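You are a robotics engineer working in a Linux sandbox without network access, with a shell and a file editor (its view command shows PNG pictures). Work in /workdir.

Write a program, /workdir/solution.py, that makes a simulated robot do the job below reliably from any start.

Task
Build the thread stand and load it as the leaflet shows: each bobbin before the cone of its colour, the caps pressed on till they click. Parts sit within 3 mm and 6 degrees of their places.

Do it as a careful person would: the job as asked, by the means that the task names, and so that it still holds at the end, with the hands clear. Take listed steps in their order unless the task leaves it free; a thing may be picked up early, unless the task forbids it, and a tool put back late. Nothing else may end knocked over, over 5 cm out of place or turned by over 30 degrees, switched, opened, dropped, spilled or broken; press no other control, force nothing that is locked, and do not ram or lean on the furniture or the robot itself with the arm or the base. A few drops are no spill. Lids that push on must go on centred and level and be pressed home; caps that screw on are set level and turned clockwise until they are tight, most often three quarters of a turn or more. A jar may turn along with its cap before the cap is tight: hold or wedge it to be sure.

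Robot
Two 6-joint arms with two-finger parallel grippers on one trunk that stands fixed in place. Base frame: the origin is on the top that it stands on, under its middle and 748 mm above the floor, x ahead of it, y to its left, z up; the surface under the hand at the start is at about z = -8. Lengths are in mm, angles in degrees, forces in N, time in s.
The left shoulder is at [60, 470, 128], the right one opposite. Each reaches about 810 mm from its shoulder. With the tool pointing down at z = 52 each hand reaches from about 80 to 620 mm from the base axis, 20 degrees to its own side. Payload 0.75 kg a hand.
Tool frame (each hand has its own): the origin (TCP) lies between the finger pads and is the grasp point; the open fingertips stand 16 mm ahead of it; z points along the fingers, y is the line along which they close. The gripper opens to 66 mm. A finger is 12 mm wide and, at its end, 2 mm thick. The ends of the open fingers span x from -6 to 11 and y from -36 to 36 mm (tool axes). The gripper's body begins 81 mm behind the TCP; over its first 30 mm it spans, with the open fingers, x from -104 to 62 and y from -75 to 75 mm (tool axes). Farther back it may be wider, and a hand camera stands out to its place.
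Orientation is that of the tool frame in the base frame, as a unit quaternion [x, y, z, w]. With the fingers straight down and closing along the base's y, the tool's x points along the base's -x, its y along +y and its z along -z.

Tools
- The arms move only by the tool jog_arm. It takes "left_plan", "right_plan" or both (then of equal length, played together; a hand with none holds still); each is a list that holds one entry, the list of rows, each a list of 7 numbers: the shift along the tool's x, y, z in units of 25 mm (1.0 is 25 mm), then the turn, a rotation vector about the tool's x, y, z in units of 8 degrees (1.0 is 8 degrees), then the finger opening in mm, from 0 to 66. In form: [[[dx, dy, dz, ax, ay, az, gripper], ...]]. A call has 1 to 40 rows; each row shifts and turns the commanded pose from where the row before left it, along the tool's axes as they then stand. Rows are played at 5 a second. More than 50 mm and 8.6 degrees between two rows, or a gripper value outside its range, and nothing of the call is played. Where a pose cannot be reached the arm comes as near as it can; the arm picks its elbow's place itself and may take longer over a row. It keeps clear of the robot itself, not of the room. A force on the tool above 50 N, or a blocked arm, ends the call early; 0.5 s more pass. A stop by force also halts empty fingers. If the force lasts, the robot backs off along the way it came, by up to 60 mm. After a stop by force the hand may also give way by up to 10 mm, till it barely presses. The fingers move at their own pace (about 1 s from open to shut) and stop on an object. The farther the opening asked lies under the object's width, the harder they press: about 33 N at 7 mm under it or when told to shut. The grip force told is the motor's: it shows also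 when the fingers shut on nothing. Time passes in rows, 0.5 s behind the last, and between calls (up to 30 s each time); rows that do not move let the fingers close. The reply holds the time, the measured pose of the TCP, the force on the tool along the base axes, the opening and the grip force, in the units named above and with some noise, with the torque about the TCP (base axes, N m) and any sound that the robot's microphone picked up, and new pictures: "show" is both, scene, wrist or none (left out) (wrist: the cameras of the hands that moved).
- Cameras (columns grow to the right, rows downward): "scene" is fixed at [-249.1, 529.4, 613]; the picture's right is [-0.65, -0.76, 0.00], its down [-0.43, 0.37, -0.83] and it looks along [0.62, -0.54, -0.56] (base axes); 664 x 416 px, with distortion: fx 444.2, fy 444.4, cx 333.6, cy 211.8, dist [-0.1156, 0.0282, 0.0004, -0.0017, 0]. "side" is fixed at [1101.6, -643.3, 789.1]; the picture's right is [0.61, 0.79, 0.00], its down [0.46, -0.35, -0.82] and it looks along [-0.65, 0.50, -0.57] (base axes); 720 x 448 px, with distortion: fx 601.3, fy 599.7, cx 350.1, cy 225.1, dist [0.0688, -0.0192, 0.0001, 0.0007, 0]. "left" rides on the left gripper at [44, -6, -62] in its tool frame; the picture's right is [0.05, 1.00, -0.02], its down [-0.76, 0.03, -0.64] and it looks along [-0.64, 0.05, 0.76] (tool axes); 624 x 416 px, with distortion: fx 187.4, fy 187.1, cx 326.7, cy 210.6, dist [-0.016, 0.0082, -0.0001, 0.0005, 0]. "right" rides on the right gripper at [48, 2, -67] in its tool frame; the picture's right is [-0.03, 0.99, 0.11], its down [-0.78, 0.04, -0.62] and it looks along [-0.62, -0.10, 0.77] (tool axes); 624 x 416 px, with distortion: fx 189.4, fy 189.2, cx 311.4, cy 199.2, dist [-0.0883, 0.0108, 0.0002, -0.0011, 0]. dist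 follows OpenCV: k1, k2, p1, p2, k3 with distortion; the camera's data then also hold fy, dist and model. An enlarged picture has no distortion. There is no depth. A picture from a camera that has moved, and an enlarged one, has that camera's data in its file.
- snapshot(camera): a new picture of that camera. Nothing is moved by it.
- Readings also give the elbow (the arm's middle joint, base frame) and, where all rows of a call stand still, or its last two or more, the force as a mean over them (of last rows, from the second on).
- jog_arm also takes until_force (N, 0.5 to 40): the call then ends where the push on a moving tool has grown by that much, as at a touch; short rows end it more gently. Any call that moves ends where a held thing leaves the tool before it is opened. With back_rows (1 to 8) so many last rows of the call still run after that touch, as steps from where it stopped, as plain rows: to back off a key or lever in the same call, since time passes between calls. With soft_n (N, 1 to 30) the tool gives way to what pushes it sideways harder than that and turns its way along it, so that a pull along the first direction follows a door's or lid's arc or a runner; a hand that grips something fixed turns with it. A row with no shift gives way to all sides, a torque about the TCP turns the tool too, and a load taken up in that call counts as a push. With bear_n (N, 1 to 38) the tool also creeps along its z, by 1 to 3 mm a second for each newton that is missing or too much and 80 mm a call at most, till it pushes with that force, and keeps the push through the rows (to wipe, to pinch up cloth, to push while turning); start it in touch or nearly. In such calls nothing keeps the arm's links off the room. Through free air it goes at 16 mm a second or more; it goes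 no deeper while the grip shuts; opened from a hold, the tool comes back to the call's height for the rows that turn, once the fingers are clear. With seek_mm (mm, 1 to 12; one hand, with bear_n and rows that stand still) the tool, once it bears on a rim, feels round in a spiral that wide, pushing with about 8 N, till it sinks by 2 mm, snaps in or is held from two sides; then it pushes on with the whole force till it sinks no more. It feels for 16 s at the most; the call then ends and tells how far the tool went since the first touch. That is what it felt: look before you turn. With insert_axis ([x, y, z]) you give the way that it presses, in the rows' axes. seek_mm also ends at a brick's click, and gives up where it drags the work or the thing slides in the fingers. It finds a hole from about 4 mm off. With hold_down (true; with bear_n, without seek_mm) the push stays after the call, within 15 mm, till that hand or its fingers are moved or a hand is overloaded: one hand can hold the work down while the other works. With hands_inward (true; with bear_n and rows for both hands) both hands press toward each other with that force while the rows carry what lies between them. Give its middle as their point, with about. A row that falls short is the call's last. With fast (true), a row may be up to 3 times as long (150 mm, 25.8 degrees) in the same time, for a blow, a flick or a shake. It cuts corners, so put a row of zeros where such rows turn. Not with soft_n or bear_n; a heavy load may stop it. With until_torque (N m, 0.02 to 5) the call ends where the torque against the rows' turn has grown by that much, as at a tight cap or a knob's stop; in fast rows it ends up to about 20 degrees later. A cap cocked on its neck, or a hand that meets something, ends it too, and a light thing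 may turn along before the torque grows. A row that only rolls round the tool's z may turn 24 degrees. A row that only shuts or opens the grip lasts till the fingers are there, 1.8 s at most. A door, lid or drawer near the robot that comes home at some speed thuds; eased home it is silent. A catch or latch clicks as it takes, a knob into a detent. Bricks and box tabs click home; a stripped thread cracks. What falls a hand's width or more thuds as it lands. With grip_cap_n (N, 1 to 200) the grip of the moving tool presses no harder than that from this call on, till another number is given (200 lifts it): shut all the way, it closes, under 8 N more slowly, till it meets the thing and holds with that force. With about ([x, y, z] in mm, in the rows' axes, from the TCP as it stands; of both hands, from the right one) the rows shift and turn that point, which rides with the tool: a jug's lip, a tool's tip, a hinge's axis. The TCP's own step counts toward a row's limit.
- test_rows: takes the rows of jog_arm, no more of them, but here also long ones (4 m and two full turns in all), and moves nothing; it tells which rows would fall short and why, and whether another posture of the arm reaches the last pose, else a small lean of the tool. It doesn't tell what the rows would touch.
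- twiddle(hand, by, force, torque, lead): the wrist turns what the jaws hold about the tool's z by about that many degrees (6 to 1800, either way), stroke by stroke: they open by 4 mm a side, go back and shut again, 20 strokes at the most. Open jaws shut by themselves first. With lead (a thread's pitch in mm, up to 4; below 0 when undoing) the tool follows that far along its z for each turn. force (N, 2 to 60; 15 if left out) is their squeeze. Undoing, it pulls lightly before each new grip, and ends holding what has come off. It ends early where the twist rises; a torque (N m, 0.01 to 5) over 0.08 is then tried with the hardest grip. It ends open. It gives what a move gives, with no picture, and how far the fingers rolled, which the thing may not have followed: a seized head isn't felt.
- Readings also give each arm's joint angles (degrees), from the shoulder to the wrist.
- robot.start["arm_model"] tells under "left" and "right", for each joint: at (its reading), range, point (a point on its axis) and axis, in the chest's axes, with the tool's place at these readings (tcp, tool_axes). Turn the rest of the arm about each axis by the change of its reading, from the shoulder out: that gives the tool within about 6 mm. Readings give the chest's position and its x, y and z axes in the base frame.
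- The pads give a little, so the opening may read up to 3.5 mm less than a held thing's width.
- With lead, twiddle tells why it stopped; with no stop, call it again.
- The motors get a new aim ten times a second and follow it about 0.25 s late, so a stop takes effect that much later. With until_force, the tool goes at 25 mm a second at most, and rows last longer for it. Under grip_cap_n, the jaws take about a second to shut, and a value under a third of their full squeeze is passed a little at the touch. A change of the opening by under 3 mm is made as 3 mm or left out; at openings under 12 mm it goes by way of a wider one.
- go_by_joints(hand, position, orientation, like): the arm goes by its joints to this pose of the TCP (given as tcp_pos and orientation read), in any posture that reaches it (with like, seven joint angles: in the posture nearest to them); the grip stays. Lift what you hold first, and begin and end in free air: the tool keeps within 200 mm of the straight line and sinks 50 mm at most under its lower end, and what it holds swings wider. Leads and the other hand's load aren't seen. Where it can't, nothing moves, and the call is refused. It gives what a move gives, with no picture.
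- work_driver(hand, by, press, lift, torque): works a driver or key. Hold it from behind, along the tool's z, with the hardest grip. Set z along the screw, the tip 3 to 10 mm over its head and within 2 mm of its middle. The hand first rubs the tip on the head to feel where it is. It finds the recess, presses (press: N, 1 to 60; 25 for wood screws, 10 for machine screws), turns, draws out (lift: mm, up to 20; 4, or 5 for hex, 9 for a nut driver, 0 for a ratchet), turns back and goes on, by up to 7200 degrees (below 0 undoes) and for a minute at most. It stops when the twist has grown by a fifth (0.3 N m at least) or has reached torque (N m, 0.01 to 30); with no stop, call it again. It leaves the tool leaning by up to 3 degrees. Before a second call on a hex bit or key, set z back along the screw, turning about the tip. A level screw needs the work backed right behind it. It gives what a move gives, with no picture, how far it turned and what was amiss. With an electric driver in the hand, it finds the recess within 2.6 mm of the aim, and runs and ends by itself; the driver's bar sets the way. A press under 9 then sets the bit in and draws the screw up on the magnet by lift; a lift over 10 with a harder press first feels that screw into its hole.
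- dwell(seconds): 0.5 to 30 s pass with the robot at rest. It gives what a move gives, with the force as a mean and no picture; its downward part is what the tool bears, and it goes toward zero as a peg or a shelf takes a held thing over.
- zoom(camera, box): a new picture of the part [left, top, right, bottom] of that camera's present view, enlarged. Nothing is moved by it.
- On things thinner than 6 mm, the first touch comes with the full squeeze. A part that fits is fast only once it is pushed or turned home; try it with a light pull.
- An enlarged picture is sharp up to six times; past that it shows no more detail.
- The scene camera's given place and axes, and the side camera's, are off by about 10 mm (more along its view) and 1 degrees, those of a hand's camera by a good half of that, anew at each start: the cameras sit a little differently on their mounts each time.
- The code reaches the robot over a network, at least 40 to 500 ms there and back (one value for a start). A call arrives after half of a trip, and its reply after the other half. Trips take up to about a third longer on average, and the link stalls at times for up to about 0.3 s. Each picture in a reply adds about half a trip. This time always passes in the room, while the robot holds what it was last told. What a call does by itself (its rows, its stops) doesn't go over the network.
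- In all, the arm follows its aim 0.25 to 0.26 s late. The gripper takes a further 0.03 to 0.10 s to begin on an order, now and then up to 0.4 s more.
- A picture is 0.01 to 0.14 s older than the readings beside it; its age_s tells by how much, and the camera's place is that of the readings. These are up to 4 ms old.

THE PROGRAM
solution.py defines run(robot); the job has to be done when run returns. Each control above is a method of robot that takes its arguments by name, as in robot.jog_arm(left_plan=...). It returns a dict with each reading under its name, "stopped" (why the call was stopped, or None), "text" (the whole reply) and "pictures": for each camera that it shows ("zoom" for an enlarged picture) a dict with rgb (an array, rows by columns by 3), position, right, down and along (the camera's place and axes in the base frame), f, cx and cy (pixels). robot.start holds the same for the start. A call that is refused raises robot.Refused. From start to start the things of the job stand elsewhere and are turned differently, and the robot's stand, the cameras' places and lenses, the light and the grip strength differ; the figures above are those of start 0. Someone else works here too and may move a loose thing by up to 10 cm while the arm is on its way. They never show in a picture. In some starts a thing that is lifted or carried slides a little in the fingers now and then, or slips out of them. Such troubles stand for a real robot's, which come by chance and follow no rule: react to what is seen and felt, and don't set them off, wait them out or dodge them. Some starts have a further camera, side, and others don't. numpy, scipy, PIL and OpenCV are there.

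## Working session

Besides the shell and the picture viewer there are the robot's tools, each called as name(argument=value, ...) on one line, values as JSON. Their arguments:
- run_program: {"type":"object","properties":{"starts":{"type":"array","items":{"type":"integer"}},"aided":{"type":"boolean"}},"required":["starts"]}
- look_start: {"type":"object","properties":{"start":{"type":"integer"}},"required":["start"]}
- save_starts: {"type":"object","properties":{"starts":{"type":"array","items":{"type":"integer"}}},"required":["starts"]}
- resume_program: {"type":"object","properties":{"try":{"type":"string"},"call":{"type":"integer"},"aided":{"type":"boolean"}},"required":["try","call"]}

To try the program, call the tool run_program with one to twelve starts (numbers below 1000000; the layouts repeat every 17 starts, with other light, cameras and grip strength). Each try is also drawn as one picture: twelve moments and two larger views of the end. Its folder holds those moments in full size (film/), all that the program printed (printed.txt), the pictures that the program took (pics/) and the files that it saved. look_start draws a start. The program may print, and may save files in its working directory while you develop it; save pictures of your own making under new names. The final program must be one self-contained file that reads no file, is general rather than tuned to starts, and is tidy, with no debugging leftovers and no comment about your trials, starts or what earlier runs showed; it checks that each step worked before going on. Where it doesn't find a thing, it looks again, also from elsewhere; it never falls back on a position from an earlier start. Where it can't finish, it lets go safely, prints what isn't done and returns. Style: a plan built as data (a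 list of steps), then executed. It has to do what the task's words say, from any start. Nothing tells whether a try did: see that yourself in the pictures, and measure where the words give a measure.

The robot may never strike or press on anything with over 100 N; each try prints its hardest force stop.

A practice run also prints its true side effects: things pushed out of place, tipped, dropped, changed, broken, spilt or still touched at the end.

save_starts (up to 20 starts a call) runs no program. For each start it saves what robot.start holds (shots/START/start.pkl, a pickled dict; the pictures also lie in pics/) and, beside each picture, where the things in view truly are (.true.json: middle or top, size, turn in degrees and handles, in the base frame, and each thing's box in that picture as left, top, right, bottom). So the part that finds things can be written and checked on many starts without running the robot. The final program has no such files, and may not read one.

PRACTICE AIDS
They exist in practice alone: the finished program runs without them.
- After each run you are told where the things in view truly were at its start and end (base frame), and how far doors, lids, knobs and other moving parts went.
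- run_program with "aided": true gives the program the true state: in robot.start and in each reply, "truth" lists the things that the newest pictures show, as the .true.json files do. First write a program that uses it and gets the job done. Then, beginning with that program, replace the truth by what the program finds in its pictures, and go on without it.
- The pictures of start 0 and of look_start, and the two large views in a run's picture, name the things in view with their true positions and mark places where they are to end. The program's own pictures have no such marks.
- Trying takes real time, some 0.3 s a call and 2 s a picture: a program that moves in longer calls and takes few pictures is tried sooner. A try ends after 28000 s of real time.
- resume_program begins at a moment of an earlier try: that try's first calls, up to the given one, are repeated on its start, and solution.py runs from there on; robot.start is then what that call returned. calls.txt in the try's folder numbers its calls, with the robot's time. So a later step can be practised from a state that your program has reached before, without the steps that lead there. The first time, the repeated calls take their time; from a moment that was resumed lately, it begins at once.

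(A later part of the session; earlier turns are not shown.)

```bash
cd /workdir && cat src/00_head.py src/10_geometry.py src/20_vision.py
```

```text
"""Builds the thread stand and loads it as its leaflet shows.

The hand cameras are first calibrated on the stand and on the fingers. Each part is then found,
gripped, measured in the fingers, lined up with its seat by sight, seated and checked.
Lengths are in mm and angles in degrees; poses are 4 x 4 matrices.
"""
import itertools
import re
from collections import namedtuple
from functools import cache, cached_property

import cv2
import numpy as np
from numpy.linalg import inv, norm
from scipy.ndimage import gaussian_filter1d, maximum_filter
from scipy.spatial import ConvexHull
from scipy.spatial.transform import Rotation
# ------------------------------------------------------------------------------------- poses

UP = np.array([0.0, 0.0, 1.0])


def frame(rotation, position):
    pose = np.eye(4)
    pose[:3, :3] = rotation
    pose[:3, 3] = position
    return pose


def shift(x=0.0, y=0.0, z=0.0):
    return frame(np.eye(3), (x, y, z))


def turn(axis, degrees):
    i, j = {"x": (1, 2), "y": (2, 0), "z": (0, 1)}[axis]
    pose = np.eye(4)
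    pose[i, i] = pose[j, j] = np.cos(np.radians(degrees))
    pose[j, i] = np.sin(np.radians(degrees))
    pose[i, j] = -pose[j, i]
    return pose


def nudge(step):
    """The pose for six numbers: a shift and a rotation vector."""
    return frame(cv2.Rodrigues(np.radians(step[3:6]))[0], step[:3])


def offset(pose):
    """The six numbers for a pose; the inverse of nudge."""
    return np.r_[pose[:3, 3], Rotation.from_matrix(pose[:3, :3]).as_rotvec(degrees=True)]


def carry(pose, points):
    return np.asarray(points) @ pose[:3, :3].T + pose[:3, 3]


def unit(vectors):
    return vectors / (norm(vectors, axis=-1, keepdims=True) + 1e-9)


def angle(a, b):
    return np.degrees(np.arccos(np.clip(unit(a) @ unit(b), -1, 1)))


def bearing(vector):
    return np.degrees(np.arctan2(vector[1], vector[0]))


def lattice(xs, ys, zs):
    return np.stack(np.meshgrid(xs, ys, zs, indexing="ij"), -1).reshape(-1, 3).astype(float)


def spread(half, step):
    count = int(half / step + 1e-6)
    return step * np.arange(-count, count + 1)


# ------------------------------------------------------------------------------------ shapes

def line(start, end, count):
    """Samples of a straight edge, each a point and its tangent."""
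    start, along = np.array(start, float), np.subtract(end, start)
    points = start + (np.arange(count)[:, None] + 0.5) / count * along
    return np.hstack([points, np.tile(unit(along), (count, 1))])


def ring(radius, z, count, x=0.0, y=0.0):
    """Samples of a level circle."""
    a = 2 * np.pi * (np.arange(count) + 0.5) / count
    cos, sin, zero = np.cos(a), np.sin(a), np.zeros(count)
    return np.stack([x + radius * cos, y + radius * sin, z + zero, -sin, cos, zero], 1)


def rectangle(half_x, half_y, z, step, x=0.0, y=0.0):
    corners = [(x + i * half_x, y + j * half_y, z) for i, j in ((1, -1), (1, 1), (-1, 1), (-1, -1))]
    return np.vstack([line(a, b, max(5, int(norm(np.subtract(a, b)) / step)))
                      for a, b in zip(corners, corners[1:] + corners[:1])])


class Shape:
    """A body of convex pieces, known in a picture by its marks and, at its contour, by its rims."""

    lying, reversible = 90.0, False

    def __init__(self, pieces, marks=(), scale=1.0, rims=()):
        self.scale, self.corners = scale, scale * np.vstack(pieces)
        self.middle = (self.corners.min(0) + self.corners.max(0)) / 2
        self.radius = norm(self.corners - self.middle, axis=1).max()
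        self.height = self.corners[:, 2].max()
        self.hulls = [np.unique(ConvexHull(scale * np.array(piece)).equations.round(5), axis=0)
                      for piece in pieces]
        self.marks, self.rims = (np.vstack([np.zeros((0, 6)), *edges]) * ([scale] * 3 + [1] * 3)
                                 for edges in (marks, rims))

    @cached_property
    def inside(self):
        """Points that fill the body."""
        step = min(self.radius / 6, 7)
        points = self.middle + lattice(*(spread(half, step) for half in np.ptp(self.corners, axis=0) / 2))
        return points[self.clearance(points) < -0.5]

    @cached_property
    def points(self):
        """Points that stand for the body in checks of clearance."""
        return np.vstack([self.corners, self.inside])

    def clearance(self, points):
        """About how far each point is outside the body."""
        return np.min([(points @ hull[:, :3].T + hull[:, 3]).max(1) for hull in self.hulls], 0)

    def hides(self, points, eye, margin):
        """Which points the body, grown by margin, hides from the eye."""
        hidden = np.zeros(len(points), bool)
        for hull in self.hulls:
            near = points @ hull[:, :3].T + hull[:, 3] - margin
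            slope = (eye - points) @ hull[:, :3].T + 1e-9
            crossing = -near / slope
            enters = np.where(slope < 0, crossing, 0).max(1)
            leaves = np.where(slope > 0, crossing, 1).min(1)
            hidden |= enters < leaves
        return hidden

    def contour(self, eye):
        return self.rims

    def outline(self, eye):
        """The edge samples that show from the eye, each with the side (1 or -1; 0 for a mark) that is outside."""
        contour = self.contour(eye)
        sights = unit(contour[:, :3] - eye)
        shown = ~self.hides(contour[:, :3] + 5 * sights, eye, -0.05)
        contour, sights = contour[shown], sights[shown]
        beside = contour[:, :3] + 25 * sights + 0.8 * unit(np.cross(contour[:, 3:], sights))
        marks = self.marks[~self.hides(self.marks[:, :3], eye, -0.5)]
        return np.vstack([np.c_[contour, 1 - 2 * self.hides(beside, eye, 0)], np.c_[marks, np.zeros(len(marks))]])


class Lathe(Shape):
    """A turned body: convex sections, each a list of (radius, z), and circles marked on it."""

    def __init__(self, sections, marks=(), scale=1.0):
        pieces = [np.vstack([ring(r, z, 16)[:, :3] for r, z in section]) for section in sections]
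        super().__init__(pieces, [ring(r, z, int(10 + 1.5 * r)) for r, z in marks], scale)
        self.sections = [scale * np.array(section, float) for section in sections]
        self.rims = np.vstack([ring(r, z, int(14 + 2 * r)) for r, z in np.vstack(self.sections)])

    def contour(self, eye):
        samples = [self.rims]
        reach, facing = np.hypot(eye[0], eye[1]) + 1e-6, np.arctan2(eye[1], eye[0])
        for section in self.sections:
            for (r0, z0), (r1, z1) in zip(section, section[1:]):
                cosine = (r0 + (r1 - r0) * (eye[2] - z0) / (z1 - z0)) / reach
                if z1 - z0 < 2 or abs(cosine) >= 1:
                    continue
                count = 1 + int(0.45 * (z1 - z0) * reach / norm(eye - z0 * UP))
                for a in (facing - np.arccos(cosine), facing + np.arccos(cosine)):
                    out = np.array([np.cos(a), np.sin(a), 0])
                    samples.append(line(r0 * out + z0 * UP, r1 * out + z1 * UP, count))
        return np.vstack(samples)

    @cached_property
    def reversible(self):
        radii = np.vstack(self.sections)[:, 0]
        return bool((radii == radii[::-1]).all())

    @cached_property
    def lying(self):
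        """How far the axis leans when the body lies on its side."""
        profile = np.vstack(self.sections)
        hull = profile[ConvexHull(profile).vertices]
        outward, upward = max(np.roll(hull, -1, axis=0) - hull, key=lambda side: side[1])
        return 90 - np.degrees(np.arctan2(outward, upward))


class Body(namedtuple("Body", "shape pose")):
    """A shape at a pose."""

    @property
    def middle(self):
        return carry(self.pose, self.shape.middle)

    @property
    def corners(self):
        return carry(self.pose, self.shape.corners)

    def clearance(self, points):
        return self.shape.clearance((points - self.pose[:3, 3]) @ self.pose[:3, :3])


def resting(shape, place, lean, yaw):
    """The pose of a shape that rests with its middle over a place."""
    pose = turn("z", yaw) @ turn("y", lean) @ shift(*-shape.middle)
    return shift(*place - carry(pose, shape.corners)[:, 2].min() * UP) @ pose


PITCH = np.array([105.0, 35.0, -35.0, -105.0])      # the stand's four stations, left to right
HOLE_X, PEG_X, SOCKET_X = 6.0, -46.0, 52.0
PLATE, SOCKET = 22.0, 66.0


def kit(scale):
    """The kit's shapes. The stand's origin is the middle of its top, a part's that of its foot."""
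    stand_pieces = [lattice((-66, 66), (-145, 145), (-PLATE, 0)),
                    lattice((SOCKET_X - 9.8, SOCKET_X + 9.8), (-9.8, 9.8), (0, SOCKET))]
    stand_edges = [rectangle(66, 145, 0, 6), ring(7.0, SOCKET, 16, SOCKET_X),
                   *(ring(5.4, 0, 14, HOLE_X, y) for y in PITCH)]
    bar_edges = [rectangle(9, 120, 14, 8), ring(4.4, 14, 20),
                 *(ring(2.5, 14, 8, 0, y) for y in PITCH)]
    return {
        "stand": Shape(stand_pieces, stand_edges, scale),
        "bar": Shape([lattice((-9, 9), (-120, 120), (0, 14))], bar_edges, scale,
                     [rectangle(9, 120, 0, 8)]),
        "socket": Shape(stand_pieces[1:], [ring(7.3, SOCKET, 30, SOCKET_X)], scale,
                        [rectangle(9.8, 9.8, SOCKET, 2.5, SOCKET_X),
                         *(line(foot, foot + SOCKET * UP, 14) for foot in stand_pieces[1][::2])]),
        "peg": Lathe([[(2.75, 0), (2.75, 12.8), (1.55, 14)]], [(2.75, 12.8)], scale),
        "bobbin": Lathe([[(10, 0), (10.25, 0.25), (10.25, 0.8)], [(9.05, 0.8), (9.05, 10.9)],
                         [(10.25, 10.9), (10.25, 11.45), (10, 11.7)]], [(3.3, 0.45), (3.3, 11.25)], scale),
        "pin": Lathe([[(3.8, 0), (5, 1.2), (5, 14)], [(16, 14.2), (16, 17.4), (15.4, 18)],
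                      [(6, 18), (6, 96.2), (4.2, 98)]], [], scale),
        "cone": Lathe([[(21, 0), (21, 3)], [(19.8, 3), (16.8, 60)],
                       [(11.2, 60), (11.2, 65.3), (10.5, 66)]],
                      [(7.2, 0), (19.8, 3), (11.25, 60.05), (7.2, 66)], scale),
        "cap": Lathe([[(12.5, 0), (13, 0.5), (13, 17), (11, 19)]], [(6.4, 0), (11, 19)], scale),
        "mast": Lathe([[(5.8, 0), (7, 1.2), (7, 20)], [(9, 20), (9, 23.3), (8.3, 24)],
                       [(7, 24), (7, 84)], [(9, 84), (9, 88)],
                       [(4, 88), (4, 100.8), (2.8, 102)]], [], scale),
    }


TABLE_Z, BLOCK_Z = -28.0, -6.0
DRAWING = turn("y", 28) @ shift(0, -97, 45.5) @ turn("y", -90) @ np.diag([0.52, 0.52, 0.52, 1])


def furnishings(scale):
    """The shapes around the stand, in its frame; the leaflet's origin is its front edge's middle."""
    rims = [lattice(xs, ys, (TABLE_Z, -16.5)) for xs, ys in (
        ((-171, -165), (-380, 380)), ((123, 129), (-380, 380)),
        ((-171, 129), (-380, -374)), ((-171, 129), (374, 380)))]
    block = lattice((-12, 104), (190, 366), (-PLATE, BLOCK_Z))
    drawn = np.vstack([rectangle(66, 145, 0, 16), rectangle(9, 120, 0, 24, SOCKET_X),
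                       *(ring(21, 0, 12, HOLE_X, y) for y in PITCH),
                       *(ring(10.25, 0, 10, PEG_X, y) for y in PITCH)])
    drawn = np.hstack([carry(DRAWING, drawn[:, :3]), unit(drawn[:, 3:] @ DRAWING[:3, :3].T)])
    easel = np.vstack([lattice((0, 195), (-212, 212), [0]), lattice([145], (-212, 212), [272])])
    return {
        "table": Shape([lattice((-500, 450), (-700, 700), (-60, TABLE_Z))], [], scale),
        "tray": Shape([lattice((-171, 129), (-380, 380), (TABLE_Z, -PLATE))], [], scale),
        "rim": Shape(rims, [], scale),
        "block": Shape([block], [], scale),
        "landmarks": Shape([*rims, block], [rectangle(58, 88, BLOCK_Z, 8, 46, 278)], scale,
                           [rectangle(150 - k, 380 - k, -16.5, 9, -21) for k in (0, 6)]),
        "leaflet": Shape([easel + [0.3, 0, 0]], [drawn], scale),
    }


# A finger's corners in the tool's frame; y counts outward from half the opening.
FINGER = {
    "tip_near": (8.44, 0.18, 15.84), "tip_far": (-1.44, 0.13, 16.16), "tip_out": (8.65, 1.37, 15.87),
    "knee_in": (18.0, 6.5, -36.7), "knee_out": (19.25, 23.04, -36.36),
    "root_far": (-26.4, 7.54, -50.78), "root_out": (-26.4, 26.0, -55.0),
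    "window_tip": (2.39, 1.64, -2.34), "window_far": (-17.5, 7.35, -55.39),
    "window_near": (10.0, 6.37, -43.18),
}
PADS = np.array([3.5, 0.0, 8.0])       # the middle of the grip
FINGER_EDGES = [("tip_near", "tip_far", 10), ("tip_out", "knee_out", 14),
                ("tip_far", "root_far", 14), ("window_tip", "window_far", 10),
                ("window_tip", "window_near", 10)]


def fingers(opening):
    pieces, edges = [], []
    for side in (-1, 1):
        at = {name: (x, side * (y + opening / 2), z) for name, (x, y, z) in FINGER.items()}
        pieces.append(list(at.values()))
        pieces.append(lattice((-27, 25), side * (opening / 2 + np.array([7, 27])), (-64, -40)))
        edges += [line(at[a], at[b], count) for a, b, count in FINGER_EDGES]
    return Shape(pieces, edges)
# ------------------------------------------------------------------------------------ vision

RIM = 2.0       # of edges this close together, the outermost is taken for a contour
BLOOM = 1.4     # how far blur moves an edge toward its dark side, by its contrast


class Picture:
    """A camera's picture with its lens and the pose from which it is believed to be taken."""

    def __init__(self, data):
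        self.lens = np.array([[data["f"], 0, data["cx"]],
                              [0, data.get("fy", data["f"]), data["cy"]], [0, 0, 1.0]])
        self.rgb = np.array(data["rgb"], np.float32)
        if data.get("dist") is not None:
            self.rgb = cv2.undistort(self.rgb, self.lens, np.array(data["dist"], float))
        self.size = np.array(self.rgb.shape[1::-1])
        self.pose = frame(np.transpose([data["right"], data["down"], data["along"]]),
                          data["position"])
        self.joints = None
        self.fingers = None     # as a body in the camera's frame
        self.widened = {}

    @property
    def eye(self):
        return self.pose[:3, 3]

    def project(self, points):
        local = (np.asarray(points) - self.eye) @ (self.pose[:3, :3] @ self.lens.T)
        depth = local[..., 2:]
        return np.where(depth > 5, local[..., :2] / np.maximum(depth, 5), -1e4)

    def per_mm(self, points):
        """Pixels to the millimetre at these points."""
        return self.lens[0, 0] / np.maximum((points - self.eye) @ self.pose[:3, 2], 5)

    def rays(self, pixels):
        return np.c_[pixels, np.ones(len(pixels))] @ (self.pose[:3, :3] @ inv(self.lens)).T

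    def shows(self, points, blockers=()):
        """Which points lie in the picture with no finger or other blocker in front of them."""
        pixels = self.project(points)
        shown = ((pixels > 3) & (pixels < self.size - 4)).all(-1)
        if self.fingers:
            blockers = [*blockers, (self.fingers.shape, self.pose @ self.fingers.pose)]
        return shown & ~self.blocked(points, blockers)

    def blocked(self, points, blockers):
        hidden, sights = np.zeros(len(points), bool), unit(points - self.eye)
        for shape, pose in blockers:
            towards = carry(pose, shape.middle) - self.eye
            near = towards @ towards - (sights @ towards) ** 2 < shape.radius ** 2
            if near.any():
                back = inv(pose)
                margin = 0.5 if shape.radius < 90 else -1.5     # a base does not hide what is on it
                hidden[near] |= shape.hides(carry(back, points[near]), carry(back, self.eye), margin)
        return hidden

    def colours(self, pixels):
        flat = np.float32(pixels).reshape(-1, pixels.shape[-2], 2)
        found = cv2.remap(self.rgb, flat, None, cv2.INTER_LINEAR, borderMode=cv2.BORDER_REPLICATE)
        return found.reshape(*pixels.shape[:-1], 3)

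    def outline(self, body, blockers=()):
        """The points of a body's outline that show, their pixels, the normals and the outer sides."""
        samples = body.shape.outline(carry(inv(body.pose), self.eye))
        samples = samples[self.shows(carry(body.pose, samples[:, :3]), blockers)]
        points = carry(body.pose, samples[:, :3])
        pixels = self.project(points)
        along = unit(self.project(carry(body.pose, samples[:, :3] + 0.1 * samples[:, 3:6])) - pixels)
        return points, pixels, along[:, ::-1] * [1, -1], samples[:, 6]

    def edges_across(self, pixels, normals, reach):
        """The offsets and strengths (0 to 1) of the edges met along each normal."""
        steps = spread(reach + 2, 0.5)
        rays = pixels[:, None] + steps[:, None] * normals[:, None]
        aside = 1.5 * (normals[:, ::-1] * [1, -1])[:, None]
        left, middle, right = (self.colours(rays + k * aside) for k in (-1, 0, 1))
        level, slope = (gaussian_filter1d(left + middle + right, 1.8, axis=1, order=k) for k in (0, 1))
        across = norm(slope, axis=2) / 2.6
        lengthwise = norm(gaussian_filter1d(right - left, 1.8, axis=1), axis=2)[:, 1:-1] / 5.2
        before, here, after = across[:, :-2], across[:, 1:-1], across[:, 2:]
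        peak = (here > before) & (here >= after) & (here > self.grain) & (here > 1.5 * lengthwise)
        fine = 0.25 * (before - after) / np.minimum(before - 2 * here + after, -1e-6)
        fine += BLOOM * (slope.sum(2) / (level.sum(2) + 20))[:, 1:-1]
        return steps[1:-1] + peak * fine, peak * here / (here + 3 * self.grain)

    @cached_property
    def gradients(self):
        smooth = cv2.GaussianBlur(self.rgb, (0, 0), 0.7)
        return [cv2.Sobel(smooth, -1, dx, 1 - dx, scale=1 / 8) for dx in (1, 0)]

    @cached_property
    def grain(self):
        """The slope of brightness that noise alone reaches."""
        across, down = self.gradients
        return 0.4 + 1.5 * np.sqrt(np.percentile((across ** 2 + down ** 2).mean(2)[::3, ::3], 30))

    @cached_property
    def strokes(self):
        """Eight maps of the thinned edges' strength, one for each direction of the normal."""
        across, down = self.gradients
        double = ((across + 1j * down) ** 2).mean(2)
        slope, normal = np.sqrt(abs(double)), np.angle(double) / 2
        rows, columns = np.indices(slope.shape, np.float32)
        for sign in (-1, 1):
            beside = cv2.remap(np.sqrt(abs(double)), columns + sign * np.cos(normal),
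                               rows + sign * np.sin(normal), cv2.INTER_LINEAR)
            slope = slope * (slope >= beside)
        strength = slope ** 2 / (slope ** 2 + (1.6 * self.grain) ** 2)
        return [np.float32(strength * np.clip(2.6 * np.cos(2 * normal - k * np.pi / 4) - 1.4, 0, 1))
                for k in range(8)]

    def edge_maps(self, slack):
        """The strokes, widened by slack (pixels); not a number where nothing can be seen."""
        radius = max(1, int(round(slack)))
        if radius not in self.widened:
            disc = cv2.getStructuringElement(cv2.MORPH_ELLIPSE, (2 * radius + 1,) * 2)
            maps = np.array([cv2.GaussianBlur(cv2.dilate(stroke, disc), (0, 0), 0.5 * radius)
                             for stroke in self.strokes])
            maps[:, ~self.unhidden] = np.nan
            self.widened[radius] = np.float16(maps)
        return self.widened[radius]

    @cached_property
    def unhidden(self):
        width, height = self.size
        rows, columns = np.linspace(0, height - 1, 70), np.linspace(0, width - 1, 104)
        shown = self.shows(self.eye + 300 * self.rays(lattice(rows, columns, [0])[:, 1::-1]))
        return cv2.resize(np.float32(shown).reshape(70, 104), (width, height)) > 0.9


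def scan(pictures, body, moves, slack, blockers=()):
    """How much of a body's outline lies within slack (mm) of edges, for each of many shifts."""
    hits, seen = np.zeros(len(moves)), np.zeros(len(moves))
    for picture in pictures:
        samples = body.shape.outline(carry(inv(body.pose), picture.eye))
        samples = samples[~picture.blocked(carry(body.pose, samples[:, :3]), blockers)]
        samples = samples[::1 + len(samples) // 75]
        if len(samples) < 8:
            continue
        points = carry(body.pose, samples[:, :3])
        along = picture.project(points + 0.1 * samples[:, 3:6] @ body.pose[:3, :3].T) \
            - picture.project(points)
        direction = np.round(np.arctan2(along[:, 1], along[:, 0]) * 8 / np.pi + 4).astype(int) % 8
        maps = picture.edge_maps(min(slack * picture.per_mm(points).min(), 12))
        to_picture = picture.pose[:3, :3] @ picture.lens.T
        u, v, depth = (np.float32((points - picture.eye) @ axis) + np.float32(moves @ axis)[:, None]
                       for axis in to_picture.T)
        column, row = (np.clip(w / np.maximum(depth, 1) + 0.5, 0, size - 1).astype(np.int32)
                       for w, size in zip((u, v), picture.size))
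        found = np.float32(maps[direction, row, column])
        hits += np.nansum(found, 1) / len(points)
        seen += np.isfinite(found).mean(1)
    return hits / (seen + 0.5)


Match = namedtuple("Match", "pose step covariance support count")


def fit(picture, body, pivot, covariance, reach, blockers=(), start=None):
    """Moves a body till its outline lies on the picture's edges.

    The body shifts and turns in the pivot's frame, as far as the covariance lets it. Edges are
    first sought within reach (mm). The match's support is the share of the outline that found one.
    """
    prior, relative = inv(covariance), inv(pivot) @ body.pose
    step = np.zeros(6) if start is None else offset(inv(pivot) @ start @ inv(relative))
    information, support = prior, np.zeros(1)
    for width in np.geomspace(reach, 0.5, 4):
        at = pivot @ nudge(step)
        points, pixels, normals, outside = picture.outline(Body(body.shape, at @ relative), blockers)
        if len(points) < 8:
            return Match(body.pose, np.zeros(6), covariance, 0.0, 0)
        window = np.hypot(width * picture.per_mm(points), 1.5)
        normals[outside < 0] *= -1
        rim = int(2 * RIM * picture.per_mm(points).mean())
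        offsets, strengths = picture.edges_across(pixels, normals, min(1.3 * window.max() + rim / 2, 60))
        beyond = np.zeros_like(strengths)
        for k in range(1, rim):
            beyond[:, :-k] = np.maximum(beyond[:, :-k], strengths[:, k:])
        outermost = 1 - abs(outside[:, None]) * np.clip(4 * beyond - 1.3, 0, 0.95)
        local, rows = carry(inv(at), points), np.arange(len(points))
        slopes = np.stack([((picture.project(carry(pivot @ nudge(step + tiny), local)) - pixels)
                            * normals).sum(1) * 100 for tiny in 0.01 * np.eye(6)], 1)
        slopes[np.abs(slopes).max(1) > 1e3] = 0
        change = np.zeros(6)
        for narrowing in (0.7, 0.6, 0.5, 0.4):
            sigma = narrowing * window
            misses = offsets - (slopes @ change)[:, None]
            votes = strengths * np.exp(-0.5 * (misses / sigma[:, None]) ** 2)
            best, support = (votes * outermost).argmax(1), votes.max(1)
            weighted = slopes.T * (votes * outermost)[rows, best] / sigma ** 2
            information = weighted @ slopes + prior
            change = np.linalg.solve(information, weighted @ offsets[rows, best] - prior @ step)
        step = step + change
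    return Match(pivot @ nudge(step) @ relative, step, inv(information),
                 np.minimum(support / 0.35, 1).mean(), len(support))


def leeway(*sigmas):
    """The covariance for how far each of a pose's six numbers may be off."""
    return np.diag(np.square(sigmas, dtype=float))


def seek(picture, body, reach, turning=0.0, blockers=()):
    """Fits a resting body that may be this far (mm, degrees) from where it is thought to be."""
    outline = carry(body.pose, body.shape.outline(carry(inv(body.pose), picture.eye))[:, :3])
    pivot, extent = shift(*outline.mean(0)), norm(outline - outline.mean(0), axis=1).max()
    step = np.clip(reach / 25, 1, 2.5)
    close = step == 1 and picture.per_mm(pivot[:3, 3]) > 2.8        # then its size tells its height
    moves = lattice(spread(reach, step), spread(reach, step), (-3, 0, 3) if close else [0])
    found = []
    for yaw in spread(turning, 100 * step / extent):
        pose = pivot @ turn("z", yaw) @ inv(pivot) @ body.pose
        scores = scan([picture], Body(body.shape, pose), moves, step, blockers)
        scores -= 0.03 * norm(moves, axis=1) / reach
        found.append((scores.max(), shift(*moves[scores.argmax()]), pose))
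    _, move, pose = max(found, key=lambda entry: entry[0])
    upright = abs(pose[2, 2]) > 0.99        # else it may lean on something
    doubt = leeway(2, 2, 1.5 if close else 0.3, 0.6, 0.6, 3) if upright else leeway(3, 3, 3 if close else 1, 3, 3, 3)
    return fit(picture, Body(body.shape, move @ pose), move @ pivot, doubt, 1.5 + step, blockers)


def plate_guesses(picture, guess):
    """Poses at which a pale plate with a row of four holes shows near the guess, best first."""
    stand = kit(1.0)["stand"]
    xs, ys = spread(230, 2.5), spread(330, 2.5)
    ground = lattice(xs, ys, [0])
    places = carry(guess, ground)
    pale = picture.colours(picture.project(places).reshape(len(xs), len(ys), 2)).min(2)
    shown = picture.shows(places).reshape(pale.shape)
    level = np.percentile(pale[shown], [35, 95]).mean()
    pale = np.float32(np.tanh((pale - level) / 25) * shown)
    us, vs = spread(100, 2.5), spread(175, 2.5)
    found = []
    for size, yaw in itertools.product(np.arange(0.82, 1.15, 0.03), spread(24, 2)):
        x, y, _ = carry(turn("z", -yaw), lattice(us, vs, [0]) / size).T
        outside = np.maximum(abs(x) - stand.corners[:, 0].max(), abs(y) - stand.corners[:, 1].max())
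        hole = np.hypot(x - HOLE_X, np.abs(y[:, None] - PITCH).min(1))
        pattern = np.select([hole < 6, hole < 10, abs(outside) < 10], [-5, 3, -np.sign(outside)])
        scores = cv2.matchTemplate(pale, np.float32(pattern).reshape(len(us), -1), cv2.TM_CCORR)
        i, j = np.unravel_index(scores.argmax(), scores.shape)
        pose = guess @ shift(xs[i] - us[0], ys[j] - vs[0]) @ turn("z", yaw)
        pose[:3, 3] = picture.eye + (pose[:3, 3] - picture.eye) / size
        found.append((scores[i, j] / size, pose))
    return [pose for _, pose in sorted(found, key=lambda entry: -entry[0])[:6]]
```

```bash
cd /workdir && cat src/30_arm.py src/40_scene.py
```

```text
# ------------------------------------------------------------------------------- calibration

class Trouble(Exception):
    """A step did not work out; the job may try it again."""


class Calibration:
    """A Kalman filter over the places of stand and tray, their size, and both arms' errors."""

    WORK = [60, 80, 15, 10, 0.05,                   # the stand's x, y, z, yaw and size
            60, 80, 10]                             # the tray's x, y and yaw
    ARM = [1.2, 1.2, 1.2, 3, 2, 3,                  # joint offsets
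           3, 3, 3, 0.5, 0.5, 0.01,                 # the arm's foot
           3.5, 3.5, 6, 0.4, 0.4, 0.4,              # the camera's mount
           0.5, 0.3]                                # sag of shoulder and wrist

    def __init__(self):
        self.state = np.r_[330, 0, 20, 0, 1, 330, 0, 0, np.zeros(2 * len(self.ARM))]
        self.scale = 1.0        # that of the shapes in use
        self.forget()

    def forget(self):
        self.covariance = leeway(*self.WORK, *self.ARM, *self.ARM)

    def errors(self, index, state=None):
        return (self.state if state is None else state)[len(self.WORK):].reshape(2, -1)[index]

    def stand(self, state=None):
        x, y, z, yaw = (self.state if state is None else state)[:4]
        return shift(x, y, z) @ turn("z", yaw)

    def tray(self, state=None):
        x, y, z, yaw = (self.state if state is None else state)[[5, 6, 2, 7]]
        return shift(x, y, z) @ turn("z", yaw)

    def centre_tray(self):
        self.state[5:8] = self.state[[0, 1, 3]]

    def fix_scale(self):
        column = self.covariance[:, 4]
        self.covariance = self.covariance - np.outer(column, column) / column[4]
        self.scale = self.state[4]

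    def loosen_stand(self, distance):
        """Allows for the stand having been pushed by about this much."""
        self.covariance[[0, 1, 3], [0, 1, 3]] += np.square([distance, distance, 0.4 * distance])

    def observe(self, picture, shape, seen_at, noise, reach, need, blockers=(), start=None):
        """Fits a shape that seen_at(state) places in the camera's frame, and learns from it.

        Gives its pose in the camera's frame, or None if less than need of its outline is found.
        """
        expected = seen_at(self.state)
        slopes = np.transpose([offset(seen_at(self.state + tiny) @ inv(expected)) * 1e3
                               for tiny in 1e-3 * np.eye(len(self.state))])
        doubt = slopes @ self.covariance @ slopes.T + noise
        match = fit(picture, Body(shape, picture.pose @ expected), picture.pose, doubt, reach,
                    blockers, None if start is None else picture.pose @ start)
        if match.support < need or match.count < 20:
            return None
        gain = self.covariance @ slopes.T @ inv(doubt)
        self.state = self.state + gain @ match.step
        self.covariance = self.covariance - gain @ (doubt - match.covariance) @ gain.T
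        self.covariance = (self.covariance + self.covariance.T) / 2
        return inv(picture.pose) @ match.pose


# -------------------------------------------------------------------------------------- arms

class Arm:
    """One arm: its kinematics, its motion and its hand camera.

    Joint angles here are waist, shoulder, elbow, forearm roll, wrist pitch and wrist roll, zero
    with the arm straight up, as the motors read them. Tool poses are the calibrated, true ones.
    """

    STIFFNESS = np.array([43, 265, 227, 78, 48, 10.4])      # of the joints, in N m a radian

    def __init__(self, robot, name, calibration):
        self.robot, self.name, self.calibration = robot, name, calibration
        self.index, self.side = (0, 1) if name == "left" else (1, -1)
        start = robot.start
        model = start["arm_model"][name]
        chest = frame(np.transpose(start["chest axes"]), start["chest position"])
        self.shoulder, elbow, wrist = carry(chest, np.array(model["point"])[[1, 3, 5]])
        tool = frame(chest[:3, :3] @ np.transpose(model["tool_axes"]), start[name + "_tcp_pos"])
        tool = nudge(offset(tool))
        self.links = norm(np.diff([self.shoulder, elbow, wrist, tool[:3, 3]], axis=0), axis=1)
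        self.joints = self.inverse(tool)
        self.limits = np.delete(model["range"], 2, 0) + [6.0, -6.0]
        self.limits[1:3] += (self.joints[1:3] - np.take(model["at"], [1, 3]))[:, None]
        self.limits[2, 0], self.limits[4, 0] = 12, 8      # clear of a straight elbow and wrist
        self.full_view = Picture(start["pictures"][name])
        self.mount = nudge(offset(inv(tool) @ self.full_view.pose))
        self.aim = tool
        self.order = self.opening = start[name + "_width"]
        self.force = np.zeros(3)
        self.clicked = False
        # Friction makes each joint trail: its aim leads by an amount learnt for either direction.
        self.rising = np.ones(6, int)
        self.lead = np.array([[-0.2, -1.3, -1.1, -0.2, -0.5, -0.2], [0.2, 0.0, 0.0, 0.2, 0.1, 0.2]])
        # Rows count from the commanded pose, so that is first set to a known one.
        robot.go_by_joints(hand=name, position=start[name + "_tcp_pos"],
                           orientation=start[name + "_orientation"], like=start[name + "_joint angles"])

    # Kinematics as read.

    def chain(self, joints):
        """The poses of elbow, wrist and tool."""
        elbow = shift(*self.shoulder) @ turn("z", joints[0]) @ turn("y", joints[1]) \
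            @ shift(z=self.links[0])
        wrist = elbow @ turn("y", joints[2]) @ shift(z=self.links[1]) @ turn("z", joints[3])
        return elbow, wrist, wrist @ turn("y", joints[4]) @ turn("z", joints[5]) @ shift(z=self.links[2])

    def inverse(self, tool):
        upper, fore, hand = self.links
        wrist = tool[:3, 3] - hand * tool[:3, 2] - self.shoulder
        elbow = np.arccos(np.clip((wrist @ wrist - upper ** 2 - fore ** 2) / (2 * upper * fore), -1, 1))
        shoulder = np.arctan2(np.hypot(*wrist[:2]), wrist[2]) \
            - np.arctan2(fore * np.sin(elbow), upper + fore * np.cos(elbow))
        waist = bearing(wrist)
        rest = (turn("z", waist) @ turn("y", np.degrees(shoulder + elbow))).T @ tool
        return np.r_[waist, np.degrees([shoulder, elbow, np.arctan2(rest[1, 2], rest[0, 2]),
                                        np.arctan2(np.hypot(*rest[:2, 2]), rest[2, 2]),
                                        np.arctan2(rest[2, 1], -rest[2, 0])])]

    # Kinematics as calibrated.

    def foot(self, errors):
        return shift(*self.shoulder) @ nudge(errors[6:12]) @ shift(*-self.shoulder)

    @staticmethod
    def bend(joints, errors):
        upper, fore, hand = np.sin(np.radians(np.cumsum(joints[[1, 2, 4]])))
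        return errors[:6] + [0, errors[18] * (upper + fore - 1.5), 0, 0, errors[19] * hand, 0]

    def tool(self, joints=None, state=None):
        joints = self.joints if joints is None else joints
        errors = self.calibration.errors(self.index, state)
        return self.foot(errors) @ self.chain(joints + self.bend(joints, errors))[2]

    def lens_pose(self, state=None):
        """The camera in the tool's frame."""
        return self.mount @ nudge(self.calibration.errors(self.index, state)[12:18])

    def camera(self, joints=None, state=None):
        return self.tool(joints, state) @ self.lens_pose(state)

    def posture(self, tool):
        """The joint angles that put the tool there, or None if it is out of reach."""
        errors = self.calibration.errors(self.index)
        joints = self.inverse(inv(self.foot(errors)) @ tool)
        joints -= self.bend(joints - errors[:6], errors)
        within = (joints > self.limits[:, 0]) & (joints < self.limits[:, 1])
        return joints if within.all() else None

    # Motion.

    def play(self, aims):
        """Sends the commanded pose through these poses."""
        for first in range(0, len(aims), 40):
            poses = [self.aim, *aims[first:first + 40]]
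            rows = [[*(offset(inv(a) @ b) / [25, 25, 25, 8, 8, 8]).tolist(), float(self.order)]
                    for a, b in zip(poses, poses[1:])]
            reply = self.robot.jog_arm(**{self.name + "_plan": [rows]})
            read = frame(Rotation.from_quat(reply[self.name + "_orientation"]).as_matrix(),
                         reply[self.name + "_tcp_pos"])
            self.joints, self.aim = self.inverse(read), poses[-1]
            self.opening = reply[self.name + "_width"]
            self.force = np.array(reply[self.name + "_contact_force"])
            self.clicked |= bool(re.search("heard:.*(snap|click)", reply["text"]))
            if reply["stopped"]:
                self.aim = read
                raise Trouble(reply["stopped"])

    def drive(self, aims, pace):
        """Takes the joints' aim through these postures at this pace (mm a row), easing in and out."""
        aims = [self.inverse(self.aim), *aims]
        poses = [self.chain(joints)[2] for joints in aims]
        lengths = [max(norm(a[:3, 3] - b[:3, 3]) / pace, np.abs(p - q).sum() / 8, np.abs(p - q)[:2].max() / 3, 0.05)
                   for a, b, p, q in zip(poses, poses[1:], aims, aims[1:])]
        marks = np.r_[0, np.cumsum(lengths)]
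        count = int(marks[-1] + min(marks[-1], 2) + 2)
        speeds = np.minimum(np.minimum(np.arange(count) + 0.7, np.arange(count)[::-1] + 0.5), 2.2)
        times = marks[-1] * np.cumsum(speeds) / speeds.sum()
        rows = np.transpose([np.interp(times, marks, column) for column in np.transpose(aims)])
        self.play([self.chain(joints)[2] for joints in rows] + poses[-1:])

    def follow(self, postures, pace=30.0):
        """Moves through the postures, and learns how far the joints trail."""
        aims, last, run = [], self.joints, np.zeros(6)
        for joints in postures:
            moving = abs(joints - last) > 0.15
            rising = np.where(moving, joints > last, self.rising)
            run = run * (rising == self.rising) + moving * abs(joints - last)
            self.rising, last = rising, np.where(moving, joints, last)
            aims.append(joints + self.lead[rising, range(6)])
        self.drive(aims, pace)
        self.lead[self.rising, range(6)] += 0.35 * (run > 1) * np.clip(postures[-1] - self.joints, -1, 1)
        self.lead = np.sort(np.clip(self.lead, -3, 3), axis=0)

    def straight(self, *tools):
        """Postures along straight lines from one tool pose to the next."""
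        postures = []
        for start, goal in zip(tools, tools[1:]):
            step = offset(inv(start) @ goal)
            count = 1 + int(norm(step[:3]) / 4 + norm(step[3:]) / 3)
            postures += [self.posture(start @ nudge(t * step)) for t in np.arange(1, count + 1) / count]
        if postures[-1] is None:
            raise Trouble("the place is out of reach")
        return [joints for joints in postures if joints is not None]

    def glide(self, *goals, pace=10.0):
        self.follow(self.straight(self.tool(), *goals), pace)

    def levers(self, point):
        """How far a point of the tool moves (mm) for each degree of each joint."""
        here = carry(self.tool(), point)
        return np.transpose([100 * (carry(self.tool(self.joints + tiny), point) - here)
                             for tiny in 0.01 * np.eye(6)])

    def steer(self, start, goal, point, pace=3.0):
        """Goes on from start to goal, and makes up for what a point of the tool is off at start.

        A joint that rests or turns back sticks, so the forearm's roll and the joints that are
        moving anyway do the making up.
        """
        way = np.array(self.straight(start, start, goal))
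        along = carry(goal, point) - carry(start, point)
        miss = carry(start, point) - carry(self.tool(), point)
        behind = miss @ unit(along)
        miss = np.clip(miss + unit(along) * (np.clip(behind, -norm(along), 3) - behind), -4, 4)
        levers = self.levers(point)
        share = np.minimum(abs(way[-1] - way[0]) * norm(levers, axis=0) / norm(along), 0.6)
        weights = (share + [0.05, 0.05, 0.1, 0.6, 0.3, 0]) ** 2 / (norm(levers, axis=0) ** 2 + 1)
        trim = weights * (levers.T @ np.linalg.solve(levers * weights @ levers.T + 0.01 * np.eye(3), 0.75 * miss))
        aims = self.inverse(self.aim) + trim + way - way[0]
        aims[0] += 0.3 * (aims[1] - aims[0])
        self.drive(aims, pace)

    def press(self, point, force):
        """Pushes a point of the tool straight down with about this force (N) for a moment."""
        rest = self.inverse(self.aim)
        torques = -force * np.degrees(self.levers(point)[2]) / 1000
        self.drive([rest + np.degrees(torques / self.STIFFNESS)], 5)
        note("   press", force, self.force, self.joints - rest + self.lead[self.rising, range(6)])
        self.drive([rest], 12)

    def grip(self, opening):
        self.order = opening
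        self.play([self.aim] * 3)

    @property
    def holding(self):
        return self.order == 0 and self.opening > 3

    # Sight.

    def sees(self, point):
        """Whether a point, given in the tool's frame, lies in the camera's view."""
        self.full_view.pose = self.lens_pose()
        return self.full_view.shows(point[None])[0]

    def look(self, points=None):
        """Takes a picture, enlarged to what holds the given points."""
        view = self.full_view
        view.pose = self.camera()
        low, high = np.zeros(2), view.size
        if points is not None:
            pixels = np.clip(view.project(points), 0, view.size)
            span = np.clip((np.ptp(pixels, axis=0) / view.size).max(), 0.25, 1) * view.size
            low = np.clip((pixels.min(0) + pixels.max(0) - span) / 2, 0, view.size - span)
            high = low + span
        reply = self.robot.zoom(camera=self.name, box=[int(v) for v in (*low, *high)])
        picture = Picture(reply["pictures"]["zoom"])
        picture.joints = self.inverse(picture.pose @ inv(self.mount))
        picture.fingers = Body(fingers(self.opening), None)
        return self.register(picture)

    def register(self, picture):
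        """Gives one of this hand's pictures its pose by the present calibration."""
        picture.pose = self.camera(picture.joints)
        picture.fingers = Body(picture.fingers.shape, inv(self.lens_pose()))
        return picture

    def observe_fingers(self, picture):
        """Learns the camera's mount from where the fingers show."""
        shape, picture.fingers = picture.fingers.shape, None
        guess = picture.pose @ inv(self.mount)
        moves = lattice(spread(13, 1), spread(13, 1), spread(22, 2))
        scores = scan([picture], Body(shape, guess), moves @ picture.pose[:3, :3].T, 1.5)
        seen = self.calibration.observe(
            picture, shape, lambda state: inv(self.lens_pose(state)),
            leeway(0.2, 0.2, 0.2, 0.15, 0.15, 0.15), 2, 0.75,
            start=shift(*moves[scores.argmax()]) @ inv(self.mount))
        picture.fingers = Body(shape, None)
        picture.widened.clear()
        del picture.unhidden
        self.register(picture)
        return seen is not None

    def observe(self, picture, shape, place, reach, need, blockers=(), start=None):
        """Learns from where a shape at place(state) shows. Gives its pose in the camera's frame."""
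        calibration = self.calibration

        def seen_at(state):
            pose = inv(self.camera(picture.joints, state)) @ place(state)
            pose[:3, 3] *= calibration.scale / state[4]
            return pose

        seen = calibration.observe(self.register(picture), shape, seen_at,
                                   leeway(0.5, 0.5, 0.5, 0.12, 0.12, 0.12), reach, need, blockers, start)
        self.register(picture)
        return seen
# ------------------------------------------------------------------------------------- scene

HUES = {"red": 0, "yellow": 48, "green": 128, "teal": 183, "blue": 225}
COLOURS = ("red", "yellow", "green", "blue")
TILE = 60.0         # the side of the squares in which the table is searched
STUB = 14.0         # how deep a pin or the mast stands in the block


def paint(pictures, points, blockers=()):
    """The names that would do for the colour that the pictures show at these points."""
    colours = np.vstack([np.ones((1, 3))] + [
        picture.colours(picture.project(points))[picture.shows(points, blockers)] for picture in pictures])
    chroma = colours @ np.exp(2j * np.pi * np.arange(3) / 3) / (colours.max(1) + 15)
    vivid = chroma[abs(chroma) >= np.percentile(abs(chroma), 85)].mean()
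    names = ["steel"]
    if np.median(abs(chroma)) < 0.42:
        names.append("grey")
    if abs(vivid) > 0.17:
        names.append(max(HUES, key=lambda name: np.cos(np.angle(vivid) - np.radians(HUES[name]))))
    return names


class Part:
    """One of the kit's parts, with what is known of where it is."""

    def __init__(self, kind, colour, shape):
        self.kind, self.colour, self.shape = kind, colour, shape
        self.pose = None        # None while it is held or lost
        self.seat = None        # its pose in the stand's frame, once it is seated

    def __str__(self):
        return f"{self.colour} {self.kind}"

    @property
    def body(self):
        return Body(self.shape, self.pose)


Sighting = namedtuple("Sighting", "kind pose support colours")


class Scene:
    """What stands where, as far as the pictures have shown it."""

    def __init__(self, calibration):
        self.calibration, self.scale = calibration, calibration.scale
        self.shapes = kit(self.scale) | furnishings(self.scale)
        self.leaflet = Body(self.shapes["leaflet"], calibration.tray() @ self.scaled(170, 0, TABLE_Z))
        contents = [*itertools.product(("bobbin", "cone"), COLOURS), *[("pin", "grey")] * 4,
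                    *[("cap", "grey")] * 4, ("mast", "steel"), ("bar", "teal")]
        self.parts = [Part(kind, colour, self.shapes[kind]) for kind, colour in contents]

    def scaled(self, x, y, z):
        return shift(*self.scale * np.array([x, y, z], float))

    def fixture(self, name):
        place = self.calibration.stand if name == "stand" else self.calibration.tray
        return Body(self.shapes[name], place())

    def blockers(self, without=None):
        """The bodies that can hide something, the stand first."""
        for part in self.parts:
            if part.seat is not None:
                part.pose = self.calibration.stand() @ part.seat
        return [self.fixture("stand"), self.fixture("block"), self.leaflet,
                *(part.body for part in self.parts if part.pose is not None and part is not without)]

    def obstacles(self, without=None):
        """The bodies that the hands keep clear of."""
        return [*self.blockers(without), *map(self.fixture, ("table", "tray", "rim"))]

    def floor(self, places, sunk=0.0):
        """The height of what is under each place; on the block, less what a thing is sunk by."""
        heights = np.full(len(places), self.fixture("table").corners[:, 2].max())
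        for name in ("tray", "rim", "block", "stand"):
            body = self.fixture(name)
            top = body.corners[:, 2].max()
            over = body.clearance(places * [1, 1, 0] + (top - 1) * UP) < 0
            heights[over] = top - sunk * (name == "block")
        return heights

    @staticmethod
    def best_views(pictures, place, count):
        """The pictures that show most of the surroundings of a place, the best first."""
        around = place + lattice((-25, 0, 25), (-25, 0, 25), (0, 30))
        merits = [picture.shows(around).mean() * min(picture.per_mm(place), 2.5) for picture in pictures]
        return [pictures[k] for k in np.argsort(merits)[::-1][:count] if merits[k] > 0.12]

    def candidates(self, kind, lean, pictures, tiles):
        """The likeliest poses of a kind of part that rests on one of the tiles at this lean."""
        shape, found = self.shapes[kind], []
        offsets = lattice(spread(TILE / 2, 2), spread(TILE / 2, 2), [0]) @ self.calibration.tray()[:3, :3].T
        round_about = isinstance(shape, Lathe) and lean % 180 == 0
        yaws = [0] if round_about else np.arange(0, 180 if kind == "bar" else 360, 380 / shape.radius)
        sunk = STUB * self.scale * (kind in ("pin", "mast") and lean == 0)
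        for tile in tiles:
            views = self.best_views(pictures, tile, 3 if round_about else 2)
            moves = offsets + (self.floor(tile + offsets, sunk) - tile[2])[:, None] * UP
            for yaw in yaws if views else ():
                pose = resting(shape, tile, lean, yaw)
                scores = scan(views, Body(shape, pose), moves, 1.3 if round_about else 2)
                for _ in range(3 if round_about else 1):
                    best = scores.argmax()
                    found.append((scores[best], shift(*moves[best]) @ pose))
                    scores[norm(offsets - offsets[best], axis=1) < 12] = 0
        return [pose for score, pose in sorted(found, key=lambda entry: -entry[0])[:25] if score > 0.25]

    def judge(self, kind, pose, pictures, reach=5, without=None):
        """Fits a candidate in the best picture of it, and tries the result in the next best."""
        shape, blockers, matches = self.shapes[kind], self.blockers(without), []
        views = self.best_views(pictures, carry(pose, shape.middle), 2) or pictures[:1]
        turning = 0 if isinstance(shape, Lathe) and abs(pose[2, 2]) > 0.99 else reach
        for picture in views:
            matches.append(seek(picture, Body(shape, pose), reach, turning, blockers))
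            pose = matches[0].pose
        counts = np.array([match.count for match in matches])
        support = counts @ [match.support for match in matches] / (counts.sum() + 6)
        return Sighting(kind, pose, support, paint(views, carry(pose, shape.inside), blockers))

    def forget_moved(self, pictures):
        """Counts as lost the loose parts whose places these pictures show without them."""
        for part in self.parts:
            if part.pose is not None and part.seat is None:
                corners, blockers = part.body.corners, self.blockers(part)
                views = [picture for picture in pictures if picture.shows(corners, blockers).mean() > 0.7]
                if views and self.judge(part.kind, part.pose, views, 8, part).support < 0.5:
                    note("gone", part)
                    part.pose = None

    def sightings(self, kinds, pictures, tiles, tipped):
        """What looks like these kinds of part on the tiles, upright or tipped over; the best first."""
        found = []
        for kind in sorted(kinds):
            leans = [self.shapes[kind].lying] + [180] * (kind in ("cap", "cone")) if tipped else [0]
            found += [self.judge(kind, pose, pictures) for lean in leans
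                      for pose in self.candidates(kind, lean, pictures, tiles)]
        return sorted(found, key=lambda sighting: -sighting.support)

    def taken(self, sighting):
        """Whether something known fills the place of a sighting."""
        filled = carry(sighting.pose, self.shapes[sighting.kind].inside)
        return any((body.clearance(filled) < (2 if body.shape.radius < 90 else -1)).mean() > 0.3
                   for body in self.blockers())

    def tiles(self, xs, ys):
        """The middles of the squares that cover these ranges, given in the tray's frame."""
        spots = lattice(*(np.arange(low + TILE / 2, high + TILE / 2, TILE) for low, high in (xs, ys)), [0])
        places = carry(self.calibration.tray(), spots - PLATE * self.scale * UP)
        return places[self.leaflet.clearance(places + 40 * UP) > -15]
```

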